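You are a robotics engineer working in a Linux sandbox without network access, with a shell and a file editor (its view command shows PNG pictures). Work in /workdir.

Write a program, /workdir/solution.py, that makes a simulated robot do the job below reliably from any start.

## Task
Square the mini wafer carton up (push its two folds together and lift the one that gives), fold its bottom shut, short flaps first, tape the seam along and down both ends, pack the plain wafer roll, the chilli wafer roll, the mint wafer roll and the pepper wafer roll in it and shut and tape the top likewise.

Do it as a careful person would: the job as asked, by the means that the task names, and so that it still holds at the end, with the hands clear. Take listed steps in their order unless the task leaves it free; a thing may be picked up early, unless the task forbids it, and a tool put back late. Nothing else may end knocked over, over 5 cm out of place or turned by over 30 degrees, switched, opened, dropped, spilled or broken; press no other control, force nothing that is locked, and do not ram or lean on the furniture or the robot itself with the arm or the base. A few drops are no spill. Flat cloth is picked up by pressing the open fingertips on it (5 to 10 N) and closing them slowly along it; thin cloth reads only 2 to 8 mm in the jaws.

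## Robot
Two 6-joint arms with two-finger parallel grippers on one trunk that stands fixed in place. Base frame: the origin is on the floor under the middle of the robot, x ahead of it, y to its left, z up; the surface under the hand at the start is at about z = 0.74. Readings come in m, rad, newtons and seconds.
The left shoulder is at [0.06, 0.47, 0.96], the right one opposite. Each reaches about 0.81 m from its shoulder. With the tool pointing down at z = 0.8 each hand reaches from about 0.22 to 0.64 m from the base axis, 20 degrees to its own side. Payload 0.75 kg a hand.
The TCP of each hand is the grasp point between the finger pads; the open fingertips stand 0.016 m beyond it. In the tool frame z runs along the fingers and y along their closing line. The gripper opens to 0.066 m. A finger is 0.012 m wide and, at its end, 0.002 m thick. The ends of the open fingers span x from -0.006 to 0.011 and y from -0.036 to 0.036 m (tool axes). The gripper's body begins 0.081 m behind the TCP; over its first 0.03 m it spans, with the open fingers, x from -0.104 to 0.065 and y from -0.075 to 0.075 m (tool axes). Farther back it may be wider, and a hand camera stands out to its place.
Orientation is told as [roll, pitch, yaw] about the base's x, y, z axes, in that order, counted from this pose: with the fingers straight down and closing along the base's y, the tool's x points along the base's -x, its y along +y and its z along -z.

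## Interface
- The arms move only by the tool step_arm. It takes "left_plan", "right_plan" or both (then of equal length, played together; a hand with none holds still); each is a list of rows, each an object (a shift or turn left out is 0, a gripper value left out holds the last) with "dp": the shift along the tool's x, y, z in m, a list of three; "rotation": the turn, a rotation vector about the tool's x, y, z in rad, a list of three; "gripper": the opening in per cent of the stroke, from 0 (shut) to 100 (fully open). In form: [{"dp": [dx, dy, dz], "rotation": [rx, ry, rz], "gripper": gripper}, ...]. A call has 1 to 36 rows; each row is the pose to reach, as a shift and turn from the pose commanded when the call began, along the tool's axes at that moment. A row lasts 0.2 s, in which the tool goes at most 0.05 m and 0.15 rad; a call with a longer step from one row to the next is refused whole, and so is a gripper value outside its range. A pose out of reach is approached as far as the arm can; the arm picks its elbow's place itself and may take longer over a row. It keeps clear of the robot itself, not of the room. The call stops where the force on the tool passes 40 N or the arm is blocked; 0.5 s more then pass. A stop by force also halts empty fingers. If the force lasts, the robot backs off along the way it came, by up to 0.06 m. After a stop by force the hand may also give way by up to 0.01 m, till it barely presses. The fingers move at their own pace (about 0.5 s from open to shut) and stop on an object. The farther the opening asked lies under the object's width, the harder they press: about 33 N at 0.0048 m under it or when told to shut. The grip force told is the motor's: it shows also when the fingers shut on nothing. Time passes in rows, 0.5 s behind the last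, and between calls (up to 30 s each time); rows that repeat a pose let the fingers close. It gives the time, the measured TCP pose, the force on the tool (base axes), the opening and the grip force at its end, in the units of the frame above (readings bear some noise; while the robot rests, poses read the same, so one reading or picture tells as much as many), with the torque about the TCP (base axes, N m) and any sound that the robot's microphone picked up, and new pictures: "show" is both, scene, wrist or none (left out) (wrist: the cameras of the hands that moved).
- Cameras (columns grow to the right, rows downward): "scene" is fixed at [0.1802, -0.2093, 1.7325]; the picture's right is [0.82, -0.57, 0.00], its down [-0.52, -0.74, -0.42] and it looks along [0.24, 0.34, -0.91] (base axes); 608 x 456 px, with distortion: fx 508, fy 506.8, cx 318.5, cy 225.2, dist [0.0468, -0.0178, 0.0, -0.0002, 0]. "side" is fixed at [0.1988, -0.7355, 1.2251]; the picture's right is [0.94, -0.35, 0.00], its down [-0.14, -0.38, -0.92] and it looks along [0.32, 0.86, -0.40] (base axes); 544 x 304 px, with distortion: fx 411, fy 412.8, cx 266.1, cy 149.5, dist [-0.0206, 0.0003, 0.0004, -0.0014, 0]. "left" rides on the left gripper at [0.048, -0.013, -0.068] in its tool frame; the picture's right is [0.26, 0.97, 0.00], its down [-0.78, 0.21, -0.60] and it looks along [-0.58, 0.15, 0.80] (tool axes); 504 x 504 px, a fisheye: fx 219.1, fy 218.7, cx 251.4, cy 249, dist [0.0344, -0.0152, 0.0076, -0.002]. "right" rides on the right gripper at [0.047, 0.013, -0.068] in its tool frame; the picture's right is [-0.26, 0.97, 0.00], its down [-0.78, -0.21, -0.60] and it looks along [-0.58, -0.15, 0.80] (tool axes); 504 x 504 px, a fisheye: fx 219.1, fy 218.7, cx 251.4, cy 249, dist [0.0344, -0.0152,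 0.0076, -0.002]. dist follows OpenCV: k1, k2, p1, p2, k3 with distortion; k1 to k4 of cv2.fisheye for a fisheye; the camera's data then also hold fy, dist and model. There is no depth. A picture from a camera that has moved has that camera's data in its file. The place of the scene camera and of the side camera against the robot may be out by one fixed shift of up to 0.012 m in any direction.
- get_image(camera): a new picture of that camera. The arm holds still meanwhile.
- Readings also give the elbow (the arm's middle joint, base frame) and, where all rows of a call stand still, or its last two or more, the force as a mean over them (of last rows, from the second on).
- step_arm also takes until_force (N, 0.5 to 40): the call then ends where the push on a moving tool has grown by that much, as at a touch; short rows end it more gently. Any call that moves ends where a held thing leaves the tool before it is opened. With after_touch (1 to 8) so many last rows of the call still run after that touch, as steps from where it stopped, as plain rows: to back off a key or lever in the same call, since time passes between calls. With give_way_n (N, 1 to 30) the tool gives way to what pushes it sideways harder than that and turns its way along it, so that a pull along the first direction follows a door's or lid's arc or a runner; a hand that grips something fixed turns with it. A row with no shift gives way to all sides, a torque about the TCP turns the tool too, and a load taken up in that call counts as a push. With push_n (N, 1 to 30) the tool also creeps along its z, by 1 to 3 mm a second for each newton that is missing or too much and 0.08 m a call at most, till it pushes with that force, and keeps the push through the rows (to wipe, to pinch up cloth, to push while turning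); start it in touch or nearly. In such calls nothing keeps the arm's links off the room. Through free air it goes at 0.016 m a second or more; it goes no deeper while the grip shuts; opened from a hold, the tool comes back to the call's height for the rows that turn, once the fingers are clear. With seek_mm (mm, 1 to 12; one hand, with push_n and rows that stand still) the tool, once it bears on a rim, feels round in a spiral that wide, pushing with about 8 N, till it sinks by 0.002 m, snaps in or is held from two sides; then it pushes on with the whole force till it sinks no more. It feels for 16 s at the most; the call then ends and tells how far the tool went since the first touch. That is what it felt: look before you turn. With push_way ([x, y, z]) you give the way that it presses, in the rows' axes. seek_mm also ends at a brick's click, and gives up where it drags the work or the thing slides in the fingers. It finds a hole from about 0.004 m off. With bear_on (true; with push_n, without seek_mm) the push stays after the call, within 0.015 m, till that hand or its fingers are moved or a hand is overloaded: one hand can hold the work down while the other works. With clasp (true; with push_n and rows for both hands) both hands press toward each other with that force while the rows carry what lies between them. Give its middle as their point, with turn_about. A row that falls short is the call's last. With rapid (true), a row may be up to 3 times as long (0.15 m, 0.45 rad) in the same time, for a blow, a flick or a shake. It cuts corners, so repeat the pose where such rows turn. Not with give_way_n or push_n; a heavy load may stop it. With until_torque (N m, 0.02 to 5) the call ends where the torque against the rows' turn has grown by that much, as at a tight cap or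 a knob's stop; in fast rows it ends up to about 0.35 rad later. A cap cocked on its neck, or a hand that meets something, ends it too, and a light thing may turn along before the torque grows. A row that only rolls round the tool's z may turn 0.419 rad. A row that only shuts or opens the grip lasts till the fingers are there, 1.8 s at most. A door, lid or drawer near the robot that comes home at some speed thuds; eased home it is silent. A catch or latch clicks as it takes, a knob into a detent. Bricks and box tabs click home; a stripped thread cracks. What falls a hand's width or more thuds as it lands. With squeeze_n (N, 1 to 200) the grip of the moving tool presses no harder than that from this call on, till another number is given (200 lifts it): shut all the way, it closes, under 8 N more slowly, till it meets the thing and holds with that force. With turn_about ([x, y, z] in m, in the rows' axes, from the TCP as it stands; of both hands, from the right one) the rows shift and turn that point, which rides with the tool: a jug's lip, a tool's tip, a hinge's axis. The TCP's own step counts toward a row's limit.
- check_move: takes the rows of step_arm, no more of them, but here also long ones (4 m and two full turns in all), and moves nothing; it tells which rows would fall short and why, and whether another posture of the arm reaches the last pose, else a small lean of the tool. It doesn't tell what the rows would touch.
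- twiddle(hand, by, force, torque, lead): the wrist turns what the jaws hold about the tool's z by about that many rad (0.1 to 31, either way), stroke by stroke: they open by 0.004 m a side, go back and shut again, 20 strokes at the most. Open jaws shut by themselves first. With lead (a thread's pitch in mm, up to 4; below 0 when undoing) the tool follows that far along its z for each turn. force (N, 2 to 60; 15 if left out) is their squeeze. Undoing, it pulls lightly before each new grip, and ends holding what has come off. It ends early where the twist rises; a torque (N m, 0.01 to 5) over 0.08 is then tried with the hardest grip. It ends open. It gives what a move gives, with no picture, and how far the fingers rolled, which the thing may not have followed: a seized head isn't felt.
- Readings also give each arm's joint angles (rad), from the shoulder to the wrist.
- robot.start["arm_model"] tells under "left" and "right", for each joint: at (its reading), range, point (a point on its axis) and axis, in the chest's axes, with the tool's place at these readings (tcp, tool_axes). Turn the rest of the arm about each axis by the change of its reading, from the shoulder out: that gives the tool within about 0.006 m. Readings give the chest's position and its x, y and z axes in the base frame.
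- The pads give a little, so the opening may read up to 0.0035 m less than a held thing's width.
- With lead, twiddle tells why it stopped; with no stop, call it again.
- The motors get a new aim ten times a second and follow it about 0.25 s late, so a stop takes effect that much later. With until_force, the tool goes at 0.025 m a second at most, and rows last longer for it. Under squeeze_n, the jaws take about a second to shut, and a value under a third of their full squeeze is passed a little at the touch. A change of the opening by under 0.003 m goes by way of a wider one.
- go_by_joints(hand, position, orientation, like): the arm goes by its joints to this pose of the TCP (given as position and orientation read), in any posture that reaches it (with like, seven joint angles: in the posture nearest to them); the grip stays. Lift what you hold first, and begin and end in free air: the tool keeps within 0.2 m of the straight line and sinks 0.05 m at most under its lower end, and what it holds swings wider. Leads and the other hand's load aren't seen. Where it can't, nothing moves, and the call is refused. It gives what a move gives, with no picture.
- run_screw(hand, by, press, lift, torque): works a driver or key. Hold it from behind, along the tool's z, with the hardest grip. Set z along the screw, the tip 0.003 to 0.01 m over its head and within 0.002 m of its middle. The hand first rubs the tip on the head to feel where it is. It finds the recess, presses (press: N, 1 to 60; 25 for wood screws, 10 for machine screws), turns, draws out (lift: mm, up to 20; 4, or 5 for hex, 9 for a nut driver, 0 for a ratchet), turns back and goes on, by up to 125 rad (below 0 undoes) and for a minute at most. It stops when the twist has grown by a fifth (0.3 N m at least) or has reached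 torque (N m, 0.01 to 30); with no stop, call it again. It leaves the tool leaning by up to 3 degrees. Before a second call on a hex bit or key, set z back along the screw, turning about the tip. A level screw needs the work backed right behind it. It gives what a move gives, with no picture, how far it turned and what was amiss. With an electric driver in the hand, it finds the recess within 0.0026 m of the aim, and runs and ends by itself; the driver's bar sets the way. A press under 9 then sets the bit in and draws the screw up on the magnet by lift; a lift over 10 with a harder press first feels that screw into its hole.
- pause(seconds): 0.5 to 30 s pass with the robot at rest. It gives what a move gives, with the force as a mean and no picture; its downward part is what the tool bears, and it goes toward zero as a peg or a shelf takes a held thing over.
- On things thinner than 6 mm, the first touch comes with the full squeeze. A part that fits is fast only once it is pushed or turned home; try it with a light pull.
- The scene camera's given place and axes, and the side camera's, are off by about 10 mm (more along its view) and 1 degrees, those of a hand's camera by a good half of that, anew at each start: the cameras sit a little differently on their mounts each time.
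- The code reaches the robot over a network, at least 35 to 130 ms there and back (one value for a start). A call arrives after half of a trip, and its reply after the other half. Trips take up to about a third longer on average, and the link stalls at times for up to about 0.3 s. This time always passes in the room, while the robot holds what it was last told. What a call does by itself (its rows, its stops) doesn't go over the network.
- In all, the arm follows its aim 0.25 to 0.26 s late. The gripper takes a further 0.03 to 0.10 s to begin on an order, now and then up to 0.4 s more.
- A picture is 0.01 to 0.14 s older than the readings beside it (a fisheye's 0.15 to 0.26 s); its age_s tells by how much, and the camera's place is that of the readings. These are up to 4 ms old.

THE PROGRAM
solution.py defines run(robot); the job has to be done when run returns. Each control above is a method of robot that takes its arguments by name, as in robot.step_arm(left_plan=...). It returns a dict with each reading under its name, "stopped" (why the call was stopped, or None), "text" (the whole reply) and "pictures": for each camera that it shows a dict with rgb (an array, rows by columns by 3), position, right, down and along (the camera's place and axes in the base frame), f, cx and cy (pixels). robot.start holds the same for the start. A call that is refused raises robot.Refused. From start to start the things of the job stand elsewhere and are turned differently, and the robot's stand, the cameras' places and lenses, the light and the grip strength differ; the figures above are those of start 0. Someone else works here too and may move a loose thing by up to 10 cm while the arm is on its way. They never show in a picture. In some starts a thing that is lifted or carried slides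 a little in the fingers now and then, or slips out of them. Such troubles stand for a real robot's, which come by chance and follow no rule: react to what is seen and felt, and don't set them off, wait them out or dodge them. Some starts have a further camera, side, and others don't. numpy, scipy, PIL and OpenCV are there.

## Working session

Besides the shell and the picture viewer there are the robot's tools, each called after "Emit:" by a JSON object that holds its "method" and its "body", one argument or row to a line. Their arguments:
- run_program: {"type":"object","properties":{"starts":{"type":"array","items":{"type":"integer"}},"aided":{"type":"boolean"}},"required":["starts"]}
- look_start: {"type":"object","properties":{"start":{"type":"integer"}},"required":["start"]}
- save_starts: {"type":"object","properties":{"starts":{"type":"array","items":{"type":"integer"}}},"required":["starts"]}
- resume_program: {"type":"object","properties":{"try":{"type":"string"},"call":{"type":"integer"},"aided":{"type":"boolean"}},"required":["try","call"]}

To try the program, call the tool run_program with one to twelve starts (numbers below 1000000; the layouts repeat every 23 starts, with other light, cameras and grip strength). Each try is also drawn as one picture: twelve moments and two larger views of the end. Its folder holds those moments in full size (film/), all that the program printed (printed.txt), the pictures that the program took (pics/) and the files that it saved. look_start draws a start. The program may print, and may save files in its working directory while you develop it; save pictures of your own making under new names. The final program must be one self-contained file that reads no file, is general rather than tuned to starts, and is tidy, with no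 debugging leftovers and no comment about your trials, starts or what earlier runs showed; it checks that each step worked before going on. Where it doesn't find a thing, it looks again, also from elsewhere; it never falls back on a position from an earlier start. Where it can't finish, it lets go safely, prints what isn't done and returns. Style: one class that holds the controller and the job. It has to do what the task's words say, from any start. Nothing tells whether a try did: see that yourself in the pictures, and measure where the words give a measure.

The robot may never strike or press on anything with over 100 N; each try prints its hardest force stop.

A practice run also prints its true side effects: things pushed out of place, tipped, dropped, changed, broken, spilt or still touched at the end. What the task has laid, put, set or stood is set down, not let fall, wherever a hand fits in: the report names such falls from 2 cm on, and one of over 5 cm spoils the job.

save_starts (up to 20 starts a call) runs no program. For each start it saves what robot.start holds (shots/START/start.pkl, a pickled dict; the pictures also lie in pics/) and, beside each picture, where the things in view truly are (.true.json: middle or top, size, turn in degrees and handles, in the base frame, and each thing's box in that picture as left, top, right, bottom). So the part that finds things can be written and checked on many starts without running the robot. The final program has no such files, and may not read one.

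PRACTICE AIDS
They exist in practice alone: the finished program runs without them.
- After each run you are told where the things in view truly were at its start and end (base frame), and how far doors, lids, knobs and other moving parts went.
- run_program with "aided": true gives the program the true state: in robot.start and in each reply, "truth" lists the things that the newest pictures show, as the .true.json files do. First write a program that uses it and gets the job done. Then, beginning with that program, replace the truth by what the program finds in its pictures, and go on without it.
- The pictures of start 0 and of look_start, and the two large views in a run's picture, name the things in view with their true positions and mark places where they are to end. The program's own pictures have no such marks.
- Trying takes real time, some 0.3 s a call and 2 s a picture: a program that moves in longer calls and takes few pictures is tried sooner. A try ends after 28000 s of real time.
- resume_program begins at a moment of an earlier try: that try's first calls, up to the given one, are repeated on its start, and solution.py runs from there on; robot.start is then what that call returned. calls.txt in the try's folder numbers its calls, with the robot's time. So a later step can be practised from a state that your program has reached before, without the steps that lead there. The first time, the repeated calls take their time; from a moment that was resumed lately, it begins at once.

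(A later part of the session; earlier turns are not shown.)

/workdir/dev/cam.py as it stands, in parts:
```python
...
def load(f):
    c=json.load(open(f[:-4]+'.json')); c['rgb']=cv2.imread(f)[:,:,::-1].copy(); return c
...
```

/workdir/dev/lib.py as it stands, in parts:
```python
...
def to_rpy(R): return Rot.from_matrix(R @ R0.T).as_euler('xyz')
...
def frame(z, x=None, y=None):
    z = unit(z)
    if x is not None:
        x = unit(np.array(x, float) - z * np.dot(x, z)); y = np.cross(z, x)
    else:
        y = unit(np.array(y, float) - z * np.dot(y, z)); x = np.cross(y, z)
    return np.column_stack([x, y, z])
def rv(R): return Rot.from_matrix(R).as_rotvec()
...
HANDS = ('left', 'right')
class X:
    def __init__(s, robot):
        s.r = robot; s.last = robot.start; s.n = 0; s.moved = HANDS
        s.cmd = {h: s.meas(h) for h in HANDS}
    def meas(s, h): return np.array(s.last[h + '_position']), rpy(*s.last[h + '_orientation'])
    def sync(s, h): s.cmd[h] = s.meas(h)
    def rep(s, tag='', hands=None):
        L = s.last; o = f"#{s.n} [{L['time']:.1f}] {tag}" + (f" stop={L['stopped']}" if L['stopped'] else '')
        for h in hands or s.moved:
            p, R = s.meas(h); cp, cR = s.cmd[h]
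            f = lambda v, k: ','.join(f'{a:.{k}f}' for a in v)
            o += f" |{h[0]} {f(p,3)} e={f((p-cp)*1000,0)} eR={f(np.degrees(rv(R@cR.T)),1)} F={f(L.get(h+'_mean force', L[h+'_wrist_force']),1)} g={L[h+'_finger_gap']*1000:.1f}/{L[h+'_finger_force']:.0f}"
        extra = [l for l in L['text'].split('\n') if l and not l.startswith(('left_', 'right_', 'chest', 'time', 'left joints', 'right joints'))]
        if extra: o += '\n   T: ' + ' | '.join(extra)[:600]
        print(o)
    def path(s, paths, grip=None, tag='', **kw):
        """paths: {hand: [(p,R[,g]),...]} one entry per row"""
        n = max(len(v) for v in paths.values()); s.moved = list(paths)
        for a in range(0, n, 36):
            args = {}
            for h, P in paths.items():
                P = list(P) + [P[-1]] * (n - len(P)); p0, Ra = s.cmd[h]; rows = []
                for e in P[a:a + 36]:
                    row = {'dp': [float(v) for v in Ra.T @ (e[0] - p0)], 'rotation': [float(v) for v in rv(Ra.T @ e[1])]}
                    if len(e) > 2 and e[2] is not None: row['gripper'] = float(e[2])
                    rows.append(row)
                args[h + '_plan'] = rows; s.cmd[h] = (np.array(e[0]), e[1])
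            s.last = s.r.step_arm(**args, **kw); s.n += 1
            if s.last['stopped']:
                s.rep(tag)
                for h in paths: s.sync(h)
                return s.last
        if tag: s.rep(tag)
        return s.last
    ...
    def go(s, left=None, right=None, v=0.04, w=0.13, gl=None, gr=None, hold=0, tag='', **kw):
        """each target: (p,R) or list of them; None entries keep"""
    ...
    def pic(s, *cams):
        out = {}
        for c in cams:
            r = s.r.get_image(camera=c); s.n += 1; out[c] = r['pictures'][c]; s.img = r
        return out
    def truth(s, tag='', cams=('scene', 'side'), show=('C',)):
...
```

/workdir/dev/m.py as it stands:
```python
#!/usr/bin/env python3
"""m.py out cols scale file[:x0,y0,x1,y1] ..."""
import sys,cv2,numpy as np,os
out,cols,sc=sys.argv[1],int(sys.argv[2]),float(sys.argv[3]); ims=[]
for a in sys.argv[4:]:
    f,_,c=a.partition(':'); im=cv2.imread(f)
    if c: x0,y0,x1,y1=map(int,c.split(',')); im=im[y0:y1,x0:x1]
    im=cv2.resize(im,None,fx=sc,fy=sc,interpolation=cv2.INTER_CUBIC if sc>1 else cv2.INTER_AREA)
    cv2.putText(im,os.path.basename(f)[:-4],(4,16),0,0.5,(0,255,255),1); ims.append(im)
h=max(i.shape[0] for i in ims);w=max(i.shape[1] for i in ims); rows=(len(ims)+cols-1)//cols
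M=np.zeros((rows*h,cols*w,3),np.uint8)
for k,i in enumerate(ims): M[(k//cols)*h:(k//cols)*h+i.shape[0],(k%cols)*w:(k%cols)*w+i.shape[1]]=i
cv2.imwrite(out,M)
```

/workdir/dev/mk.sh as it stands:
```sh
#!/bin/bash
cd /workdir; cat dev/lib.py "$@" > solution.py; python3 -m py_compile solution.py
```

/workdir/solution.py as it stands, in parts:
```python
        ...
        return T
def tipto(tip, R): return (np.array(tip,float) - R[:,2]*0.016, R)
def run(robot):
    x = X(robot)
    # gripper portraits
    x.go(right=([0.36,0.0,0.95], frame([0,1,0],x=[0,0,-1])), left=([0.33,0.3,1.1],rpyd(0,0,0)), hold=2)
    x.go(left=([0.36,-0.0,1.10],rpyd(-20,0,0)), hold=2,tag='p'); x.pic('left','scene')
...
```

View /workdir/tmp/a.png

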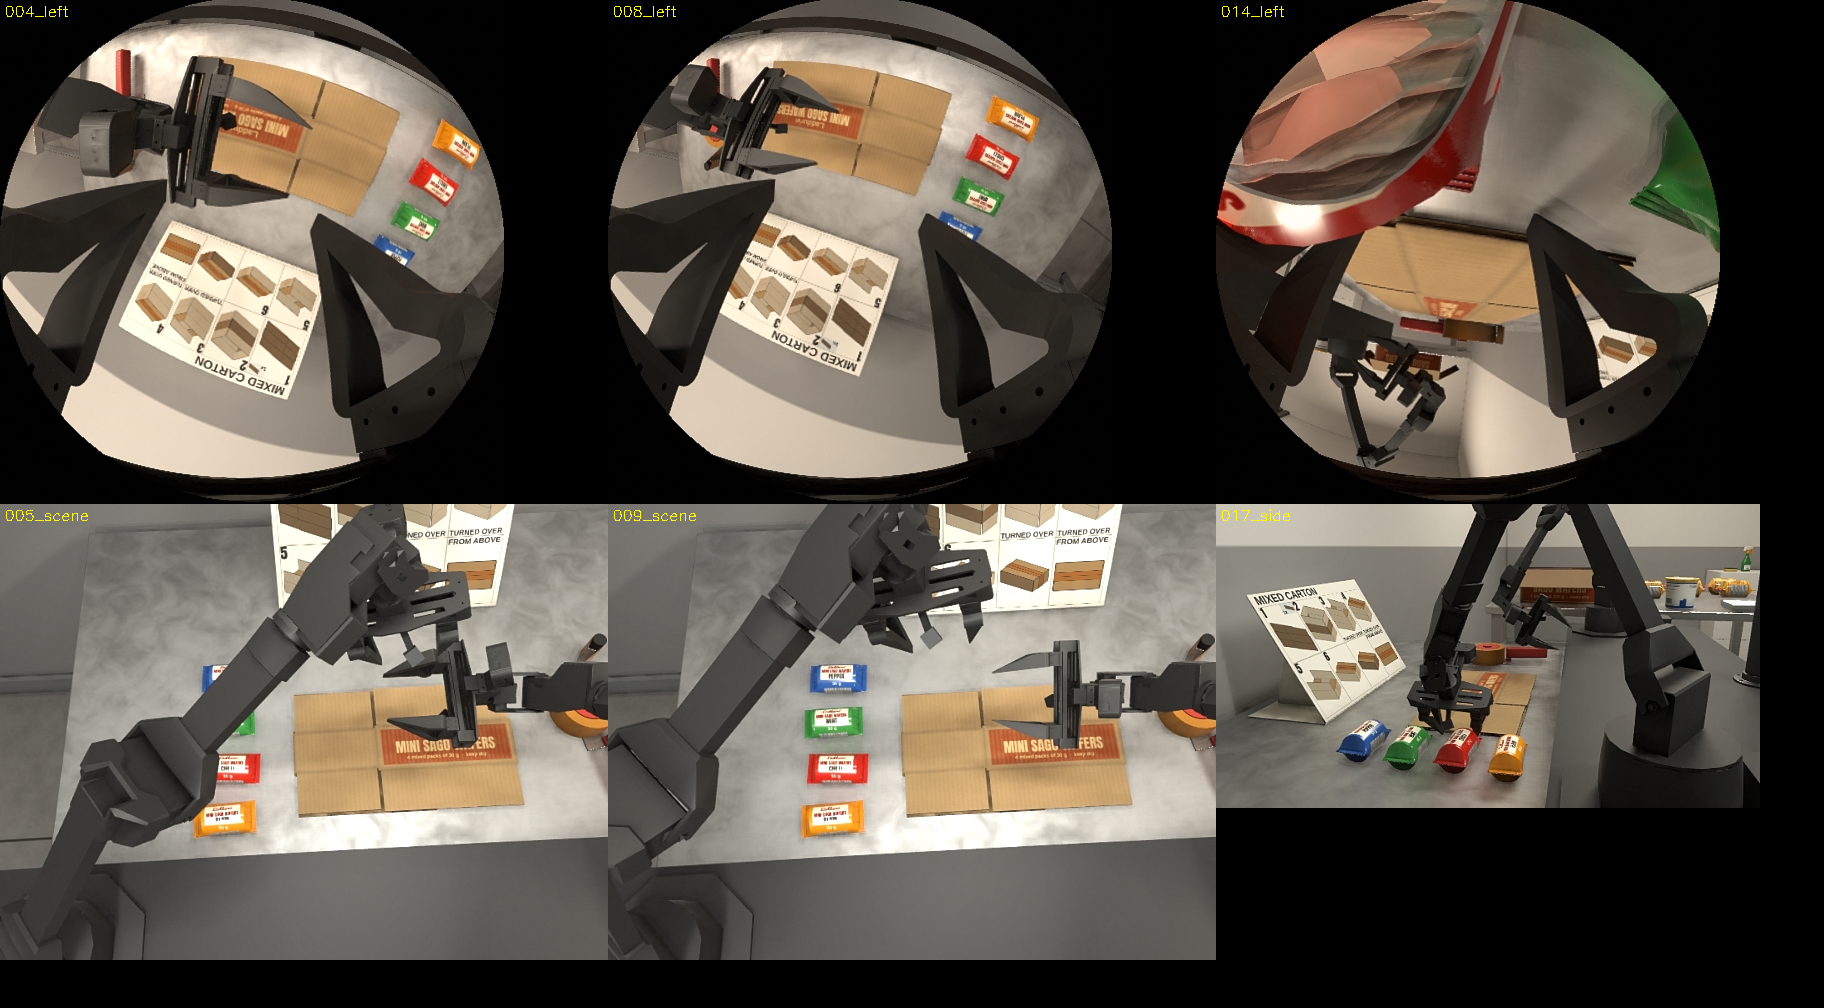

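```bash
cd /workdir; python3 - <<'E'
s=open('dev/lib.py').read()
kin='''
UP, FORE, HANDLEN, BEND = 0.3059, 0.3, 0.1997, 0.1974
QLO = np.array([-3.054, -1.815, 0.035, -3.054, -1.832, -3.054]); QHI = np.array([3.054, 1.221, 3.106, 3.054, 2.199, 3.054])
SH = np.array([0.06, -0.47, 0.96]); MIR = np.diag([1.0, -1.0, 1.0])
def Rz(a): c, s = math.cos(a), math.sin(a); return np.array([[c, -s, 0], [s, c, 0], [0, 0, 1.0]])
def Ry(a): c, s = math.cos(a), math.sin(a); return np.array([[c, 0, s], [0, 1.0, 0], [-s, 0, c]])
def Rx(a): c, s = math.cos(a), math.sin(a); return np.array([[1.0, 0, 0], [0, c, -s], [0, s, c]])
def fk(h, q, full=False):
    el = SH + Rz(q[0]) @ Ry(q[1] + BEND)[:, 2] * UP
    F = Rz(q[0]) @ Ry(q[1] + q[2]); w = el + F[:, 2] * FORE
    R = F @ Rz(q[3]) @ Ry(q[4]) @ Rz(q[5]); p = w + R[:, 2] * HANDLEN
    if h == 'left': p, R, el, w = MIR @ p, MIR @ R @ MIR, MIR @ el, MIR @ w
    return (p, R, el, w) if full else (p, R)
def ik(h, p, R, near=None, flip=None):
    p = np.array(p, float)
    if h == 'left': p, R = MIR @ p, MIR @ R @ MIR
    w = p - R[:, 2] * HANDLEN - SH; d = np.linalg.norm(w)
    c = (d * d - UP * UP - FORE * FORE) / (2 * UP * FORE)
    if c > 1: return None
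    e = math.acos(c); q0 = math.atan2(w[1], w[0])
    a = math.atan2(math.hypot(w[0], w[1]), w[2]) - math.atan2(FORE * math.sin(e), UP + FORE * c)
    W = (Rz(q0) @ Ry(a + e)).T @ R
    q4 = math.acos(np.clip(W[2, 2], -1, 1)); q3 = math.atan2(W[1, 2], W[0, 2]); q5 = math.atan2(W[2, 1], -W[2, 0])
    wrap = lambda v: (v + math.pi) % (2 * math.pi) - math.pi
    S = [np.array([q0, a - BEND, e + BEND, q3, q4, q5]), np.array([q0, a - BEND, e + BEND, wrap(q3 + math.pi), -q4, wrap(q5 + math.pi)])]
    if near is None: return S[1 if flip else 0]
    for q in S: q[3:] = near[3:] + wrap(q[3:] - near[3:])
    return min(S, key=lambda q: np.abs(q - near).sum())
def margin(q): return -1 if q is None else min((q - QLO).min(), (QHI - q).min())
class X:'''
s=s.replace("class X:",kin,1)
s=s.replace("        for a in range(0, n, 36):\n","""        for h, P in paths.items():
            q = s.q(h)
            for k, e in enumerate(P):
                q2 = ik(h, e[0], e[1], q)
                if margin(q2) < 0 or (k and np.abs(q2 - q).max() > 0.7):
                    print(f'!! {tag} {h} row {k}/{len(P)} p={e[0]} q={q2} from {q}')
                    if s.strict: raise RuntimeError('reach')
                    break
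                q = q2
        for a in range(0, n, 36):
""")
s=s.replace("    def sync(s, h)","""    strict = True
    def q(s, h): return np.delete(np.array(s.last[h + '_joint angles']), 2)
    def swing(s, left=None, right=None, gl=None, gr=None, hold=0, tag='', flip=None, step=0.12, **kw):
        \"\"\"joint-space move\"\"\"
        Q = {}
        for h, t in (('left', left), ('right', right)):
            if t is None: continue
            a = ik(h, *s.cmd[h], s.q(h)); b = ik(h, t[0], t[1], flip=flip)
            if margin(b) < 0: raise RuntimeError(f'reach {h} {b}')
            Q[h] = (a, b)
        n = 2
        while True:
            P = {h: [fk(h, a + (b - a) * k / n) for k in range(n + 1)] for h, (a, b) in Q.items()}
            if all(np.linalg.norm(u[0] - v[0]) < 0.045 and np.linalg.norm(rv(u[1].T @ v[1])) < 0.14 for L in P.values() for u, v in zip(L, L[1:])) and max(np.abs(a - b).max() for a, b in Q.values()) / n < 0.25: break
            n += 1
        G = {'left': gl, 'right': gr}
        return s.path({h: [(p, R, G[h]) for p, R in L[1:] + [L[-1]] * hold] for h, L in P.items()}, tag=tag, **kw)
    def sync(s, h)""")
s=s.replace("'left joints', 'right joints')","'left joints', 'right joints', 'stops so far', 'stopped')").replace('''stop={L['stopped']}"''','''STOP={L['stopped'][:110]}"''')
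s+='''
def tipto(tip, R): return (np.array(tip,float) - R[:,2]*0.016, R)
def sd(a): return math.sin(math.radians(a))
def cd(a): return math.cos(math.radians(a))
'''
open('dev/lib.py','w').write(s)
E
python3 -c "
import sys; sys.path.insert(0,'dev')
from lib import *
for i in (0,5):
  S=pickle.load(open(f'shots/{i}/start.pkl','rb'))
  for h in HANDS:
    q=np.delete(S[h+'_joint angles'],2); p,R=fk(h,q); print(p-S[h+'_position'],to_rpy(R)-S[h+'_orientation'],ik(h,p,R)-q)
"
cat > dev/e1.py <<'E'
def run(robot):
    x = X(robot)
    RL = frame([0,-sd(12),-cd(12)], x=[0,-1,0]); RR = frame([0,sd(15),-cd(15)], x=[0,-1,0])
    x.swing(left=([0.365,0.2,0.9],RL), right=([0.365,-0.25,0.9],RR))
    x.go(left=tipto([0.365,0.175,0.76],RL), right=tipto([0.365,-0.255,0.76],RR), hold=2, tag='above')
    x.go(left=tipto([0.365,0.175,0.73],RL), v=0.004, until_force=4, tag='l')
    x.go(right=tipto([0.365,-0.255,0.73],RR), v=0.004, until_force=4, tag='r')
    zl=x.meas('left')[0][2]-0.016; zr=x.meas('right')[0][2]-0.016
    x.go(left=tipto([0.365,0.15,zl+0.001],RL), right=tipto([0.365,-0.225,zr+0.003],RR), v=0.005, hold=2, tag='in')
    x.truth(cams=('side',))
    for a in (10,25,45,65,80):
        r=0.147
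        x.go(right=tipto([0.365,-0.088-r*cd(a)+0.008,zr+0.006+r*sd(a)*0.9],RR), v=0.01, hold=2, tag=f'arc{a}')
        x.truth(cams=('side',))
    x.go(right=tipto([0.365,-0.2,0.88],RR), v=0.01, hold=2, tag='back')
    x.truth()
E
dev/mk.sh dev/e1.py
```

```text
[ 0.0002 -0.0004  0.0002] [-0.0002  0.0011  0.    ] [ 0.  0. -0. -0.  0.  0.]
[-0.0003  0.0004 -0.0003] [-0.0009  0.002   0.0009] [ 0. -0.  0. -0.  0.  0.]
[ 0.0009 -0.0003  0.0003] [-0.0002  0.0005 -0.0022] [-0.  0.  0.  0. -0. -0.]
[ 0.0003  0.0001 -0.0003] [-0.0002  0.0014  0.0013] [ 0. -0.  0. -0.  0.  0.]
```

Emit:
{"method": "run_program", "body": {
  "starts": [15],
  "aided": true
}}

```text
start 15: the program ran to its end; ended at 26 s after 19 calls; force stops 0; side effects: mixed case left is still touched; picture: runs/006_start15/film.png
truly, at the start (base frame, m): mini wafer carton middle [0.365, 0.032, 0.742], turned -90.0 degrees; plain wafer roll middle [0.25, 0.27, 0.765], turned -88.0 degrees; mini wafer carton inside top [0.33, 0.032, 0.816], turned -90.0 degrees; chilli wafer roll middle [0.336, 0.262, 0.765], turned -93.0 degrees; mint wafer roll middle [0.422, 0.27, 0.765], turned -89.0 degrees; pepper wafer roll middle [0.508, 0.262, 0.765], turned -92.0 degrees; mini wafer carton front bottom flap middle [0.287, 0.032, 0.742], turned to 0.0 degrees (shut 90.0, open 0.0); mini wafer carton back bottom flap middle [0.287, -0.112, 0.751], turned to 0.0 degrees (shut 90.0, open 0.0); mini wafer carton left bottom flap middle [0.291, 0.08, 0.748], turned to 0.0 degrees (shut 90.0, open 0.0); mini wafer carton back wall middle [0.365, -0.112, 0.751], turned to 178.0 degrees (shut 90.0, open 0.0); mini wafer carton left wall middle [0.365, 0.08, 0.748], turned to 2.0 degrees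 (shut 90.0, open 0.0); mini wafer carton front top flap middle [0.443, 0.032, 0.742], turned to 0.0 degrees (shut 90.0, open 0.0); mini wafer carton back top flap middle [0.443, -0.112, 0.751], turned to 0.0 degrees (shut 90.0, open 0.0); mini wafer carton left top flap middle [0.439, 0.08, 0.748], turned to 0.0 degrees (shut 90.0, open 0.0)
truly, at the end (base frame, m): mini wafer carton middle [0.371, 0.032, 0.742], turned -87.0 degrees; plain wafer roll middle [0.25, 0.27, 0.765], turned -88.0 degrees; mini wafer carton inside top [0.336, 0.031, 0.816], turned -87.0 degrees; chilli wafer roll middle [0.336, 0.262, 0.765], turned -93.0 degrees; mint wafer roll middle [0.422, 0.27, 0.765], turned -89.0 degrees; pepper wafer roll middle [0.508, 0.262, 0.765], turned -92.0 degrees; mini wafer carton left wall middle [0.368, 0.08, 0.748], turned to 2.0 degrees (shut 90.0, open 0.0); mini wafer carton left top flap middle [0.442, 0.084, 0.748], turned to 0.0 degrees (shut 90.0, open 0.0); mini wafer carton left bottom flap middle [0.294, 0.076, 0.748], turned to 0.0 degrees (shut 90.0, open 0.0); mini wafer carton front top flap middle [0.448, 0.037, 0.742], turned to 0.0 degrees (shut 90.0, open 0.0); mini wafer carton front bottom flap middle [0.293, 0.028, 0.742], turned to -0.0 degrees (shut 90.0, open 0.0); mini wafer carton right wall middle [0.381, -0.16, 0.744], turned to 2.0 degrees (shut 90.0, open 0.0); mini wafer carton right bottom flap middle [0.307, -0.164, 0.744], turned to -0.1 degrees (shut 90.0, open 0.0); mini wafer carton back wall middle [0.378, -0.112, 0.751], turned to 178.0 degrees (shut 90.0, open 0.0); mini wafer carton back bottom flap middle [0.301, -0.116, 0.751], turned to 0.3 degrees (shut 90.0, open 0.0); mini wafer carton right top flap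 middle [0.454, -0.156, 0.744], turned to -0.1 degrees (shut 90.0, open 0.0)
truly, parts that move: mini wafer carton front bottom flap turns from 90 (shut) to 0 (open) degrees: 0 at the start, 0 to 0 on the way, -0 at the end; mini wafer carton back bottom flap turns from 90 (shut) to 0 (open) degrees: 0 at the start, 0 to 0.3 on the way, 0.3 at the end; mini wafer carton left bottom flap turns from 90 (shut) to 0 (open) degrees: 0 at the start, 0 to 0 on the way, 0 at the end; mini wafer carton back wall turns from 90 (shut) to 0 (open) degrees: 178 at the start, 178 to 178 on the way, 178 at the end; mini wafer carton left wall turns from 90 (shut) to 0 (open) degrees: 2 at the start, 2 to 2.1 on the way, 2 at the end; mini wafer carton front top flap turns from 90 (shut) to 0 (open) degrees: 0 at the start, 0 to 0 on the way, 0 at the end; mini wafer carton back top flap turns from 90 (shut) to 0 (open) degrees: 0 at the start, 0 to 0.3 on the way, 0.3 at the end; mini wafer carton left top flap turns from 90 (shut) to 0 (open) degrees: 0 at the start, 0 to 0 on the way, 0 at the end
#2 [5.2] above |l 0.370,0.179,0.782 e=5,0,6 eR=0.0,-0.6,0.0 F=1.5,-0.7,1.2 g=66.2/0 |r 0.367,-0.254,0.782 e=2,5,7 eR=1.2,-0.5,0.3 F=0.8,0.6,1.3 g=65.9/0
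#3 [7.5] l STOP=stopped in row 8 (left hand): the force on the tool changed by as much as was asked; the commanded pose now li |l 0.369,0.178,0.758 e=4,-0,13 eR=0.1,-0.6,0.0 F=-1.0,1.1,4.1 g=66.2/0
#4 [10.2] r STOP=stopped in row 8 (right hand): the force on the tool changed by as much as was asked; the commanded pose now l |r 0.368,-0.254,0.758 e=3,5,12 eR=1.3,-0.9,0.3 F=-0.6,-0.7,-0.1 g=65.9/0
#5 [12.4] in |l 0.367,0.159,0.764 e=2,6,5 eR=0.0,-0.6,0.4 F=-3.7,8.3,5.2 g=66.1/0 |r 0.365,-0.237,0.762 e=1,-8,1 eR=-0.4,0.5,-1.0 F=-2.8,-6.8,1.1 g=65.9/0
#6  walls r/b/l ?/178/2 bottom f/b/l/r 0/0/0/? top f/b/l/r 0/0/0/? | C [0.366, 0.034, 0.742] yaw -89.0 tilt 0
#7 [14.2] arc10 |r 0.358,-0.237,0.773 e=-7,-8,-13 eR=-1.4,2.2,-0.7 F=-0.4,-3.0,-3.0 g=65.9/0
#8  walls r/b/l ?/178/2 bottom f/b/l/r 0/0/0/? top f/b/l/r 0/0/0/? | C [0.366, 0.034, 0.744] yaw -89.0 tilt 1
#9 [16.1] arc25 |r 0.362,-0.232,0.804 e=-3,-15,-15 eR=-1.9,2.5,-2.0 F=0.3,-10.3,-1.9 g=65.9/0
#10  walls r/b/l ?/178/2 bottom f/b/l/r 0/0/0/? top f/b/l/r 0/0/0/? | C [0.368, 0.035, 0.754] yaw -88.0 tilt 6
#11 [18.2] arc45 |r 0.372,-0.220,0.838 e=8,-31,-19 eR=-3.6,2.7,-4.1 F=-0.1,-26.4,1.5 g=65.9/0
#12  walls r/b/l ?/178/2 bottom f/b/l/r 0/0/0/? top f/b/l/r 0/0/0/? | C [0.372, 0.041, 0.765] yaw -87.0 tilt 11
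#13 [20.4] arc65 |r 0.365,-0.150,0.878 e=-0,-3,-5 eR=-0.6,0.7,-0.2 F=-2.1,-1.9,-0.8 g=65.9/0
#14  walls r/b/l ?/178/2 bottom f/b/l/r -0/0/0/? top f/b/l/r 0/0/0/? | C [0.37, 0.033, 0.742] yaw -87.0 tilt 0
#15 [22.3] arc80 |r 0.365,-0.113,0.894 e=0,-4,0 eR=-0.3,0.2,-0.2 F=-3.1,-3.0,-0.1 g=65.9/0
#16  walls r/b/l ?/178/2 bottom f/b/l/r -0/0/0/? top f/b/l/r 0/0/0/? | C [0.371, 0.033, 0.742] yaw -87.0 tilt 0
#17 [25.5] back |r 0.364,-0.204,0.885 e=-1,-0,-10 eR=-1.1,1.4,0.1 F=3.2,2.8,-0.6 g=65.9/0
#19  walls r/b/l ?/178/2 bottom f/b/l/r -0/0/0/? top f/b/l/r 0/0/0/? | C [0.371, 0.032, 0.742] yaw -87.0 tilt 0
```

```bash
cd /workdir; sed -i "s/f\"{T\[n\]\['now'\]:.0f}\"/f\"{T[n]['now']:g}\"/" dev/lib.py
cat > dev/e1.py <<'E'
def run(robot):
    x = X(robot)
    RL = frame([0,-sd(28),-cd(28)], x=[0,1,0]); RR = frame([0,sd(25),-cd(25)], x=[0,-1,0])
    x.swing(left=([0.365,0.2,0.9],RL), right=([0.365,-0.25,0.9],RR))
    x.go(left=tipto([0.365,0.168,0.765],RL), right=tipto([0.365,-0.255,0.765],RR), hold=2, tag='above')
    x.go(left=tipto([0.365,0.168,0.73],RL), v=0.004, until_force=4, tag='l')
    x.go(right=tipto([0.365,-0.255,0.73],RR), v=0.004, until_force=4, tag='r')
    zl=x.meas('left')[0][2]-0.014; zr=x.meas('right')[0][2]-0.0145
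    for h in (0.0,0.005,0.008,0.011):
        x.go(left=tipto([0.365,0.168,zl+0.001],RL), right=tipto([0.365,-0.255,zr+0.02],RR), v=0.01)
        x.go(right=tipto([0.365,-0.255,zr+h-0.004],RR), v=0.01,hold=2,tag=f'h{h}')
        x.go(left=tipto([0.365,0.135,zl+0.001],RL), right=tipto([0.365,-0.212,zr+h-0.002],RR), v=0.005, hold=2, tag='in')
        x.pic('right')
        T=x.truth(cams=('side',))
        if T['C left wall']['now']>4: break
    else:
        RR = frame([0,0,-1], x=[0,1,0])
        x.go(left=tipto([0.365,0.168,zl+0.001],RL), right=tipto([0.365,-0.255,zr+0.1],x.cmd['right'][1]), v=0.02)
        x.swing(right=tipto([0.365,-0.255,zr+0.1],RR))
        x.go(right=tipto([0.365,-0.255,zr+0.001],RR), v=0.01,hold=2,tag='v1')
        x.go(left=tipto([0.365,0.135,zl+0.001],RL), right=tipto([0.365,-0.212,zr+0.001],RR), v=0.005, hold=2, tag='in')
        x.truth(cams=('side',)); x.pic('right')
        x.go(right=tipto([0.365,-0.205,zr+0.03],RR), v=0.005, hold=2, tag='lift')
        x.truth(cams=('side',)); x.pic('right')
E
dev/mk.sh dev/e1.py
```

```text
(no output)
```

Emit:
{"method": "run_program", "body": {
  "starts": [15],
  "aided": true
}}

```text
start 15: the program ran to its end; ended at 51 s after 33 calls; force stops 0; side effects: none; picture: runs/007_start15/film.png
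truly, at the start (base frame, m): mini wafer carton middle [0.365, 0.032, 0.742], turned -90.0 degrees; plain wafer roll middle [0.25, 0.27, 0.765], turned -88.0 degrees; mini wafer carton inside top [0.33, 0.032, 0.816], turned -90.0 degrees; chilli wafer roll middle [0.336, 0.262, 0.765], turned -93.0 degrees; mint wafer roll middle [0.422, 0.27, 0.765], turned -89.0 degrees; pepper wafer roll middle [0.508, 0.262, 0.765], turned -92.0 degrees; mini wafer carton front bottom flap middle [0.287, 0.032, 0.742], turned to 0.0 degrees (shut 90.0, open 0.0); mini wafer carton back bottom flap middle [0.287, -0.112, 0.751], turned to 0.0 degrees (shut 90.0, open 0.0); mini wafer carton left bottom flap middle [0.291, 0.08, 0.748], turned to 0.0 degrees (shut 90.0, open 0.0); mini wafer carton back wall middle [0.365, -0.112, 0.751], turned to 178.0 degrees (shut 90.0, open 0.0); mini wafer carton left wall middle [0.365, 0.08, 0.748], turned to 2.0 degrees (shut 90.0, open 0.0); mini wafer carton front top flap middle [0.443, 0.032, 0.742], turned to 0.0 degrees (shut 90.0, open 0.0); mini wafer carton back top flap middle [0.443, -0.112, 0.751], turned to 0.0 degrees (shut 90.0, open 0.0); mini wafer carton left top flap middle [0.439, 0.08, 0.748], turned to 0.0 degrees (shut 90.0, open 0.0)
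truly, at the end (base frame, m): mini wafer carton middle [0.37, 0.011, 0.742], turned -95.0 degrees; plain wafer roll middle [0.25, 0.27, 0.765], turned -88.0 degrees; mini wafer carton inside top [0.335, 0.014, 0.816], turned -95.0 degrees; chilli wafer roll middle [0.336, 0.262, 0.765], turned -93.0 degrees; mint wafer roll middle [0.422, 0.27, 0.765], turned -89.0 degrees; pepper wafer roll middle [0.508, 0.262, 0.765], turned -92.0 degrees; mini wafer carton back wall middle [0.358, -0.133, 0.751], turned to 178.0 degrees (shut 90.0, open 0.0); mini wafer carton left wall middle [0.373, 0.059, 0.748], turned to 2.0 degrees (shut 90.0, open 0.0); mini wafer carton left bottom flap middle [0.3, 0.065, 0.748], turned to 0.0 degrees (shut 90.0, open 0.0); mini wafer carton back top flap middle [0.435, -0.139, 0.751], turned to 0.1 degrees (shut 90.0, open 0.0); mini wafer carton back bottom flap middle [0.281, -0.127, 0.751], turned to 0.0 degrees (shut 90.0, open 0.0); mini wafer carton left top flap middle [0.447, 0.053, 0.748], turned to 0.0 degrees (shut 90.0, open 0.0); mini wafer carton front bottom flap middle [0.292, 0.017, 0.742], turned to 0.0 degrees (shut 90.0, open 0.0); red tape gun middle [0.384, -0.376, 0.769], turned 10.0 degrees; mini wafer carton front top flap middle [0.447, 0.005, 0.742], turned to 0.2 degrees (shut 90.0, open 0.0); carton leaflet middle [0.744, -0.04, 0.873], turned -90.0 degrees
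truly, parts that move: mini wafer carton front bottom flap turns from 90 (shut) to 0 (open) degrees: 0 at the start, 0 to 0 on the way, 0 at the end; mini wafer carton back bottom flap turns from 90 (shut) to 0 (open) degrees: 0 at the start, 0 to 0 on the way, 0 at the end; mini wafer carton left bottom flap turns from 90 (shut) to 0 (open) degrees: 0 at the start, 0 to 0 on the way, 0 at the end; mini wafer carton back wall turns from 90 (shut) to 0 (open) degrees: 178 at the start, 178 to 178 on the way, 178 at the end; mini wafer carton left wall turns from 90 (shut) to 0 (open) degrees: 2 at the start, 2 to 2 on the way, 2 at the end; mini wafer carton front top flap turns from 90 (shut) to 0 (open) degrees: 0 at the start, 0 to 0.2 on the way, 0.2 at the end; mini wafer carton back top flap turns from 90 (shut) to 0 (open) degrees: 0 at the start, -0.3 to 0.3 on the way, 0.1 at the end; mini wafer carton left top flap turns from 90 (shut) to 0 (open) degrees: 0 at the start, 0 to 0 on the way, 0 at the end
F=0.8,0.1,1.1 g=66.2/0 |r 0.367,-0.256,0.786 e=2,6,7 eR=1.2,-0.6,0.2 F=0.9,0.4,1.3 g=65.9/0
#3 [8.1] l STOP=stopped in row 8 (left hand): the force on the tool changed by as much as was asked; the commanded pose now li |l 0.367,0.177,0.761 e=2,1,17 eR=0.2,0.0,0.4 F=0.2,-2.0,1.5 g=65.7/0
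#4 [10.9] r STOP=stopped in row 9 (right hand): the force on the tool changed by as much as was asked; the commanded pose now l |r 0.367,-0.257,0.757 e=2,5,13 eR=1.1,-0.6,-0.2 F=-0.6,-0.2,1.8 g=65.7/0
#6 [13.7] h0.0 |r 0.365,-0.260,0.758 e=0,2,4 eR=0.5,-0.3,0.6 F=-1.1,0.1,1.4 g=65.8/0
#7 [16.5] in |l 0.373,0.159,0.766 e=8,16,5 eR=0.2,0.3,2.5 F=-7.1,26.6,16.1 g=64.5/0 |r 0.372,-0.238,0.757 e=8,-19,2 eR=-0.5,-0.1,-1.8 F=-7.0,-28.1,14.0 g=65.8/0
#9  walls r/b/l 2/178/2 bottom f/b/l/r 0/?/0/-0 top f/b/l/r ?/-0/0/0.1 | C [0.366, 0.035, 0.743] yaw -92.0 tilt 0
#11 [19.8] h0.005 |r 0.366,-0.260,0.763 e=1,2,5 eR=0.5,-0.3,0.6 F=-1.4,-0.2,1.6 g=65.8/0
#12 [22.6] in |l 0.374,0.160,0.765 e=9,17,3 eR=0.4,0.5,2.8 F=-7.2,26.9,13.6 g=64.6/0 |r 0.372,-0.240,0.760 e=7,-21,-0 eR=-0.8,0.1,-1.8 F=-5.1,-26.6,7.8 g=65.6/0
#14  walls r/b/l 2/178/2 bottom f/b/l/r 0/?/0/-0 top f/b/l/r ?/-0.3/0/-0 | C [0.372, 0.034, 0.742] yaw -93.0 tilt 0
#16 [25.9] h0.008 |r 0.368,-0.259,0.767 e=4,2,5 eR=0.6,-0.6,0.5 F=0.7,0.3,1.5 g=65.8/0
#17 [28.7] in |l 0.372,0.158,0.765 e=7,15,3 eR=0.2,0.5,2.3 F=-7.9,26.2,15.1 g=64.6/0 |r 0.370,-0.237,0.766 e=5,-18,3 eR=-0.4,0.0,-1.8 F=-8.9,-27.4,15.9 g=65.7/0
#19  walls r/b/l 2/178/2 bottom f/b/l/r 0/?/0/-0 top f/b/l/r ?/0.3/0/0.1 | C [0.375, 0.032, 0.742] yaw -93.0 tilt 0
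#21 [32.0] h0.011 |r 0.367,-0.259,0.769 e=2,3,5 eR=0.6,-0.6,0.5 F=0.2,0.3,1.9 g=66.0/0
#22 [34.9] in |l 0.366,0.144,0.766 e=1,2,4 eR=-0.4,-0.3,-0.1 F=-2.7,3.0,3.5 g=65.9/0 |r 0.365,-0.219,0.769 e=-0,-1,3 eR=0.4,-0.1,0.2 F=-2.8,-2.0,1.6 g=66.0/0
#24  walls r/b/l 2/178/2 bottom f/b/l/r 0/0/0/-0 top f/b/l/r ?/0.3/0/0.1 | C [0.373, 0.018, 0.742] yaw -93.0 tilt 0
#27 [45.4] v1 |r 0.368,-0.252,0.764 e=3,3,4 eR=0.4,-0.6,0.5 F=0.5,0.7,1.9 g=66.0/0
#28 [48.2] in |l 0.365,0.150,0.762 e=1,7,0 eR=0.1,0.4,0.7 F=-2.5,6.8,1.2 g=65.9/0 |r 0.369,-0.215,0.765 e=4,-3,5 eR=-0.0,-0.6,-0.0 F=-2.2,-5.5,5.3 g=66.0/0
#29  walls r/b/l 2/178/2 bottom f/b/l/r 0/0/0/0 top f/b/l/r ?/0.1/0/0.3 | C [0.369, 0.017, 0.746] yaw -93.0 tilt 2
#31 [50.6] lift |r 0.361,-0.212,0.777 e=-4,-7,-12 eR=-1.5,1.3,0.5 F=-0.3,-0.4,-2.2 g=66.0/0
#32  walls r/b/l ?/178/2 bottom f/b/l/r 0/0/0/? top f/b/l/r 0.2/0.1/0/? | C [0.37, 0.011, 0.742] yaw -95.0 tilt 0
```

```bash
cd /workdir; R=runs/007_start15; F=($(ls $R/pics/*_right.png)); dev/m.py tmp/a.png 2 2.4 ${F[1]}:80,130,440,330 ${F[3]}:80,130,440,330 ${F[4]}:80,130,440,330 ${F[5]}:80,130,440,330
```

```text
(no output)
```

View /workdir/tmp/a.png

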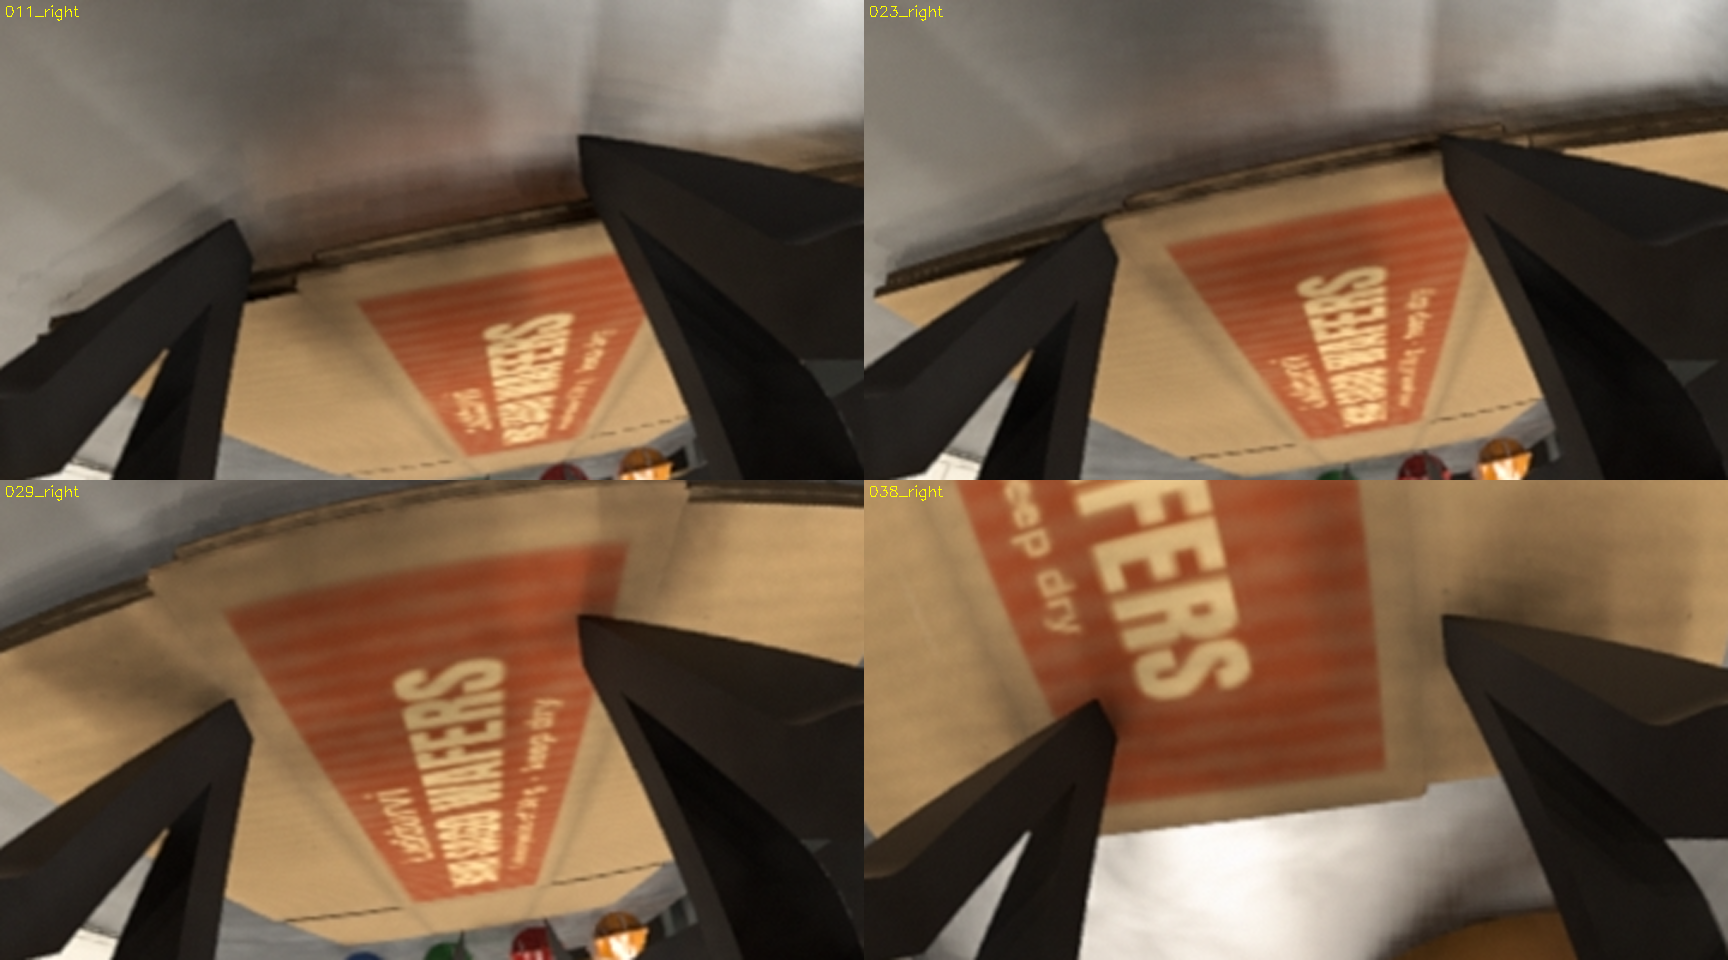

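```bash
cd /workdir; cat > dev/e1.py <<'E'
def run(robot):
    x = X(robot)
    def tool(t): return frame([0,sd(t),-cd(t)], x=[-1,0,0])
    x.swing(left=([0.365,0.2,0.9],tool(-22)), right=([0.365,-0.25,0.9],tool(0)), gl=0, gr=0)
    for tl,tr,h in ((-22,0,0.0),(-22,25,0.007),(0,0,0.0),(-15,15,0.0)):
        T=x.truth(cams=('side','scene') if 0 else ('side',)); c=np.array(T['C']['centre']); yaw=T['C']['yaw']; u=np.array([cd(yaw),sd(yaw),0])
        a=c-u*0.12; b=c+u*0.265; a[2]=b[2]=0.74; Z=np.array([0,0,1.]); D=np.array([-0.004,0,0]); RL=tool(tl); RR=tool(tr)
        x.go(left=tipto(a-u*0.02+Z*0.05+D,RL), right=tipto(b+u*0.02+Z*0.05+D,RR))
        x.go(left=tipto(a-u*0.02+Z*0.015+D,RL), right=tipto(b+u*0.02+Z*0.015+D,RR))
        x.go(left=tipto(a-u*0.02-Z*0.002+D,RL), right=tipto(b+u*0.02+Z*(h-0.003)+D,RR), v=0.005, hold=1, tag='down')
        x.go(left=tipto(a+u*0.016-Z*0.002+D,RL), right=tipto(b-u*0.018+Z*(h-0.003)+D,RR), v=0.005, hold=2, tag='in')
        x.pic('right')
        x.go(right=tipto(b-u*0.020+Z*(h+0.035)+D,RR), v=0.005, hold=2, tag='lift')
        T=x.truth(cams=('side',)); x.pic('right')
        if T['C left wall']['now']>4: break
        x.go(right=tipto(b-u*0.018+Z*(h+0.0)+D,RR), v=0.01)
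        x.go(left=tipto(a-u*0.02+Z*0.01+D,RL), right=tipto(b+u*0.02+Z*0.01+D,RR), v=0.01)
E
dev/mk.sh dev/e1.py
```

```text
(no output)
```

Emit:
{"method": "run_program", "body": {
  "starts": [15],
  "aided": true
}}

```text
start 15: the program ran to its end; ended at 25 s after 21 calls; force stops 2, the hardest at 40 N; side effects: mixed case right is still touched; mixed case back is still touched; mixed case left is still touched; picture: runs/008_start15/film.png
truly, at the start (base frame, m): mini wafer carton middle [0.365, 0.032, 0.742], turned -90.0 degrees; plain wafer roll middle [0.25, 0.27, 0.765], turned -88.0 degrees; mini wafer carton inside top [0.33, 0.032, 0.816], turned -90.0 degrees; chilli wafer roll middle [0.336, 0.262, 0.765], turned -93.0 degrees; mint wafer roll middle [0.422, 0.27, 0.765], turned -89.0 degrees; pepper wafer roll middle [0.508, 0.262, 0.765], turned -92.0 degrees; mini wafer carton front bottom flap middle [0.287, 0.032, 0.742], turned to 0.0 degrees (shut 90.0, open 0.0); mini wafer carton back bottom flap middle [0.287, -0.112, 0.751], turned to 0.0 degrees (shut 90.0, open 0.0); mini wafer carton left bottom flap middle [0.291, 0.08, 0.748], turned to 0.0 degrees (shut 90.0, open 0.0); mini wafer carton back wall middle [0.365, -0.112, 0.751], turned to 178.0 degrees (shut 90.0, open 0.0); mini wafer carton left wall middle [0.365, 0.08, 0.748], turned to 2.0 degrees (shut 90.0, open 0.0); mini wafer carton front top flap middle [0.443, 0.032, 0.742], turned to 0.0 degrees (shut 90.0, open 0.0); mini wafer carton back top flap middle [0.443, -0.112, 0.751], turned to 0.0 degrees (shut 90.0, open 0.0); mini wafer carton left top flap middle [0.439, 0.08, 0.748], turned to 0.0 degrees (shut 90.0, open 0.0)
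truly, at the end (base frame, m): mini wafer carton middle [0.375, 0.041, 0.743], turned -91.0 degrees; plain wafer roll middle [0.25, 0.27, 0.765], turned -88.0 degrees; mini wafer carton inside top [0.34, 0.041, 0.817], turned -91.0 degrees; chilli wafer roll middle [0.336, 0.262, 0.765], turned -93.0 degrees; mint wafer roll middle [0.422, 0.27, 0.765], turned -89.0 degrees; pepper wafer roll middle [0.508, 0.262, 0.765], turned -92.0 degrees; mini wafer carton left wall middle [0.376, 0.09, 0.76], turned to 10.4 degrees (shut 90.0, open 0.0); mini wafer carton right wall middle [0.371, -0.151, 0.754], turned to 10.4 degrees (shut 90.0, open 0.0); mini wafer carton left bottom flap middle [0.302, 0.092, 0.76], turned to 0.0 degrees (shut 90.0, open 0.0); mini wafer carton right bottom flap middle [0.297, -0.149, 0.754], turned to 0.1 degrees (shut 90.0, open 0.0); mini wafer carton left top flap middle [0.45, 0.088, 0.76], turned to 0.0 degrees (shut 90.0, open 0.0); mini wafer carton back wall middle [0.372, -0.102, 0.772], turned to 169.6 degrees (shut 90.0, open 0.0); mini wafer carton front bottom flap middle [0.297, 0.043, 0.743], turned to 0.2 degrees (shut 90.0, open 0.0); red tape gun middle [0.384, -0.376, 0.769], turned 10.0 degrees; mini wafer carton back bottom flap middle [0.294, -0.1, 0.772], turned to 0.0 degrees (shut 90.0, open 0.0); mini wafer carton back top flap middle [0.449, -0.103, 0.772], turned to 0.0 degrees (shut 90.0, open 0.0)
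truly, parts that move: mini wafer carton front bottom flap turns from 90 (shut) to 0 (open) degrees: 0 at the start, 0 to 0.2 on the way, 0.2 at the end; mini wafer carton back bottom flap turns from 90 (shut) to 0 (open) degrees: 0 at the start, 0 to 0 on the way, 0 at the end; mini wafer carton left bottom flap turns from 90 (shut) to 0 (open) degrees: 0 at the start, 0 to 0 on the way, 0 at the end; mini wafer carton back wall turns from 90 (shut) to 0 (open) degrees: 178 at the start, 169.6 to 178 on the way, 169.6 at the end; mini wafer carton left wall turns from 90 (shut) to 0 (open) degrees: 2 at the start, 2 to 10.4 on the way, 10.4 at the end; mini wafer carton front top flap turns from 90 (shut) to 0 (open) degrees: 0 at the start, 0 to 0.1 on the way, 0.1 at the end; mini wafer carton back top flap turns from 90 (shut) to 0 (open) degrees: 0 at the start, 0 to 0 on the way, 0 at the end; mini wafer carton left top flap turns from 90 (shut) to 0 (open) degrees: 0 at the start, 0 to 0 on the way, 0 at the end
#2  walls r/b/l ?/178/2 bottom f/b/l/r 0/0/0/? top f/b/l/r 0/0/0/? | C [0.365, 0.032, 0.742] yaw -90.0 tilt 0
#5 [6.0] down |l 0.364,0.176,0.758 e=3,-2,5 eR=-0.1,-0.6,-0.0 F=1.7,-0.6,1.0 g=0.1/16 |r 0.363,-0.248,0.759 e=2,5,6 eR=1.2,-0.5,0.0 F=0.6,0.5,0.9 g=0.0/15
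#6 [8.5] in STOP=stopped in row 10 (left hand): the force on the tool passed its limit at 40 N (the readings are from after the |l 0.370,0.163,0.758 e=9,21,5 eR=1.1,0.0,1.3 F=-10.8,30.6,23.2 g=0.1/16 |r 0.364,-0.234,0.757 e=3,-19,4 eR=-1.1,0.8,-1.1 F=-7.5,-25.2,13.3 g=0.0/16
#8 [11.4] lift |r 0.357,-0.232,0.774 e=-4,-19,-17 eR=-2.7,2.0,-1.0 F=-0.4,-12.9,-2.8 g=0.0/16
#9  walls r/b/l ?/178/2 bottom f/b/l/r 0/0/0/? top f/b/l/r 0.1/0/0/? | C [0.367, 0.035, 0.748] yaw -91.0 tilt 2
#13  walls r/b/l ?/178/2 bottom f/b/l/r 0.2/0/0/? top f/b/l/r 0.1/0/0/? | C [0.371, 0.039, 0.742] yaw -90.0 tilt 0
#16 [18.8] down |l 0.368,0.183,0.758 e=1,-2,5 eR=-0.4,-0.4,-0.2 F=0.1,0.5,1.5 g=0.1/16 |r 0.367,-0.249,0.763 e=0,3,5 eR=0.8,-0.5,0.4 F=-0.3,-0.9,1.7 g=0.0/16
#17 [21.6] in STOP=stopped in row 10 (left hand): the force on the tool passed its limit at 40 N (the readings are from after the |l 0.373,0.169,0.758 e=6,20,5 eR=0.8,0.1,1.3 F=-10.2,30.4,22.0 g=0.1/16 |r 0.373,-0.234,0.760 e=6,-19,2 eR=-0.5,-0.5,-1.1 F=-7.5,-29.1,13.4 g=0.0/16
#19 [24.5] lift |r 0.366,-0.230,0.781 e=-1,-17,-15 eR=-1.7,1.5,-1.0 F=-0.5,-15.0,-2.2 g=0.0/16
#20  walls r/b/l 10.4/169.6/10.4 bottom f/b/l/r 0.2/0/0/0.1 top f/b/l/r ?/0/0/? | C [0.375, 0.041, 0.743] yaw -91.0 tilt 0
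```

```bash
cd /workdir; cat > dev/e1.py <<'E'
def run(robot):
    x = X(robot)
    def tool(t): return frame([0,sd(t),-cd(t)], x=[-1,0,0])
    RL=tool(-22); RR=tool(25); x.cmd['right']=(x.cmd['right'][0]+[0.001,0.017,0.015],RR); x.cmd['left']=(x.cmd['left'][0]+[-0.004,-0.012,-0.004],RL)
    print(x.cmd)
    y0=0.041-0.12
    for a in (25,45,60,75):
        r=0.147
        x.go(right=tipto([0.37,y0-r*cd(a)+0.010,0.745+r*sd(a)*0.92],RR), v=0.008, hold=2); x.rep(f'arc{a}',HANDS)
        x.truth(cams=('side',))
    p=x.cmd['right'][0]
    x.go(right=(p+[0,-0.12,0],RR), v=0.01, hold=2, tag='back')
    x.truth()
    robot.pause(seconds=10)
    x.truth(cams=('side',))
E
dev/mk.sh dev/e1.py
```

```text
(no output)
```

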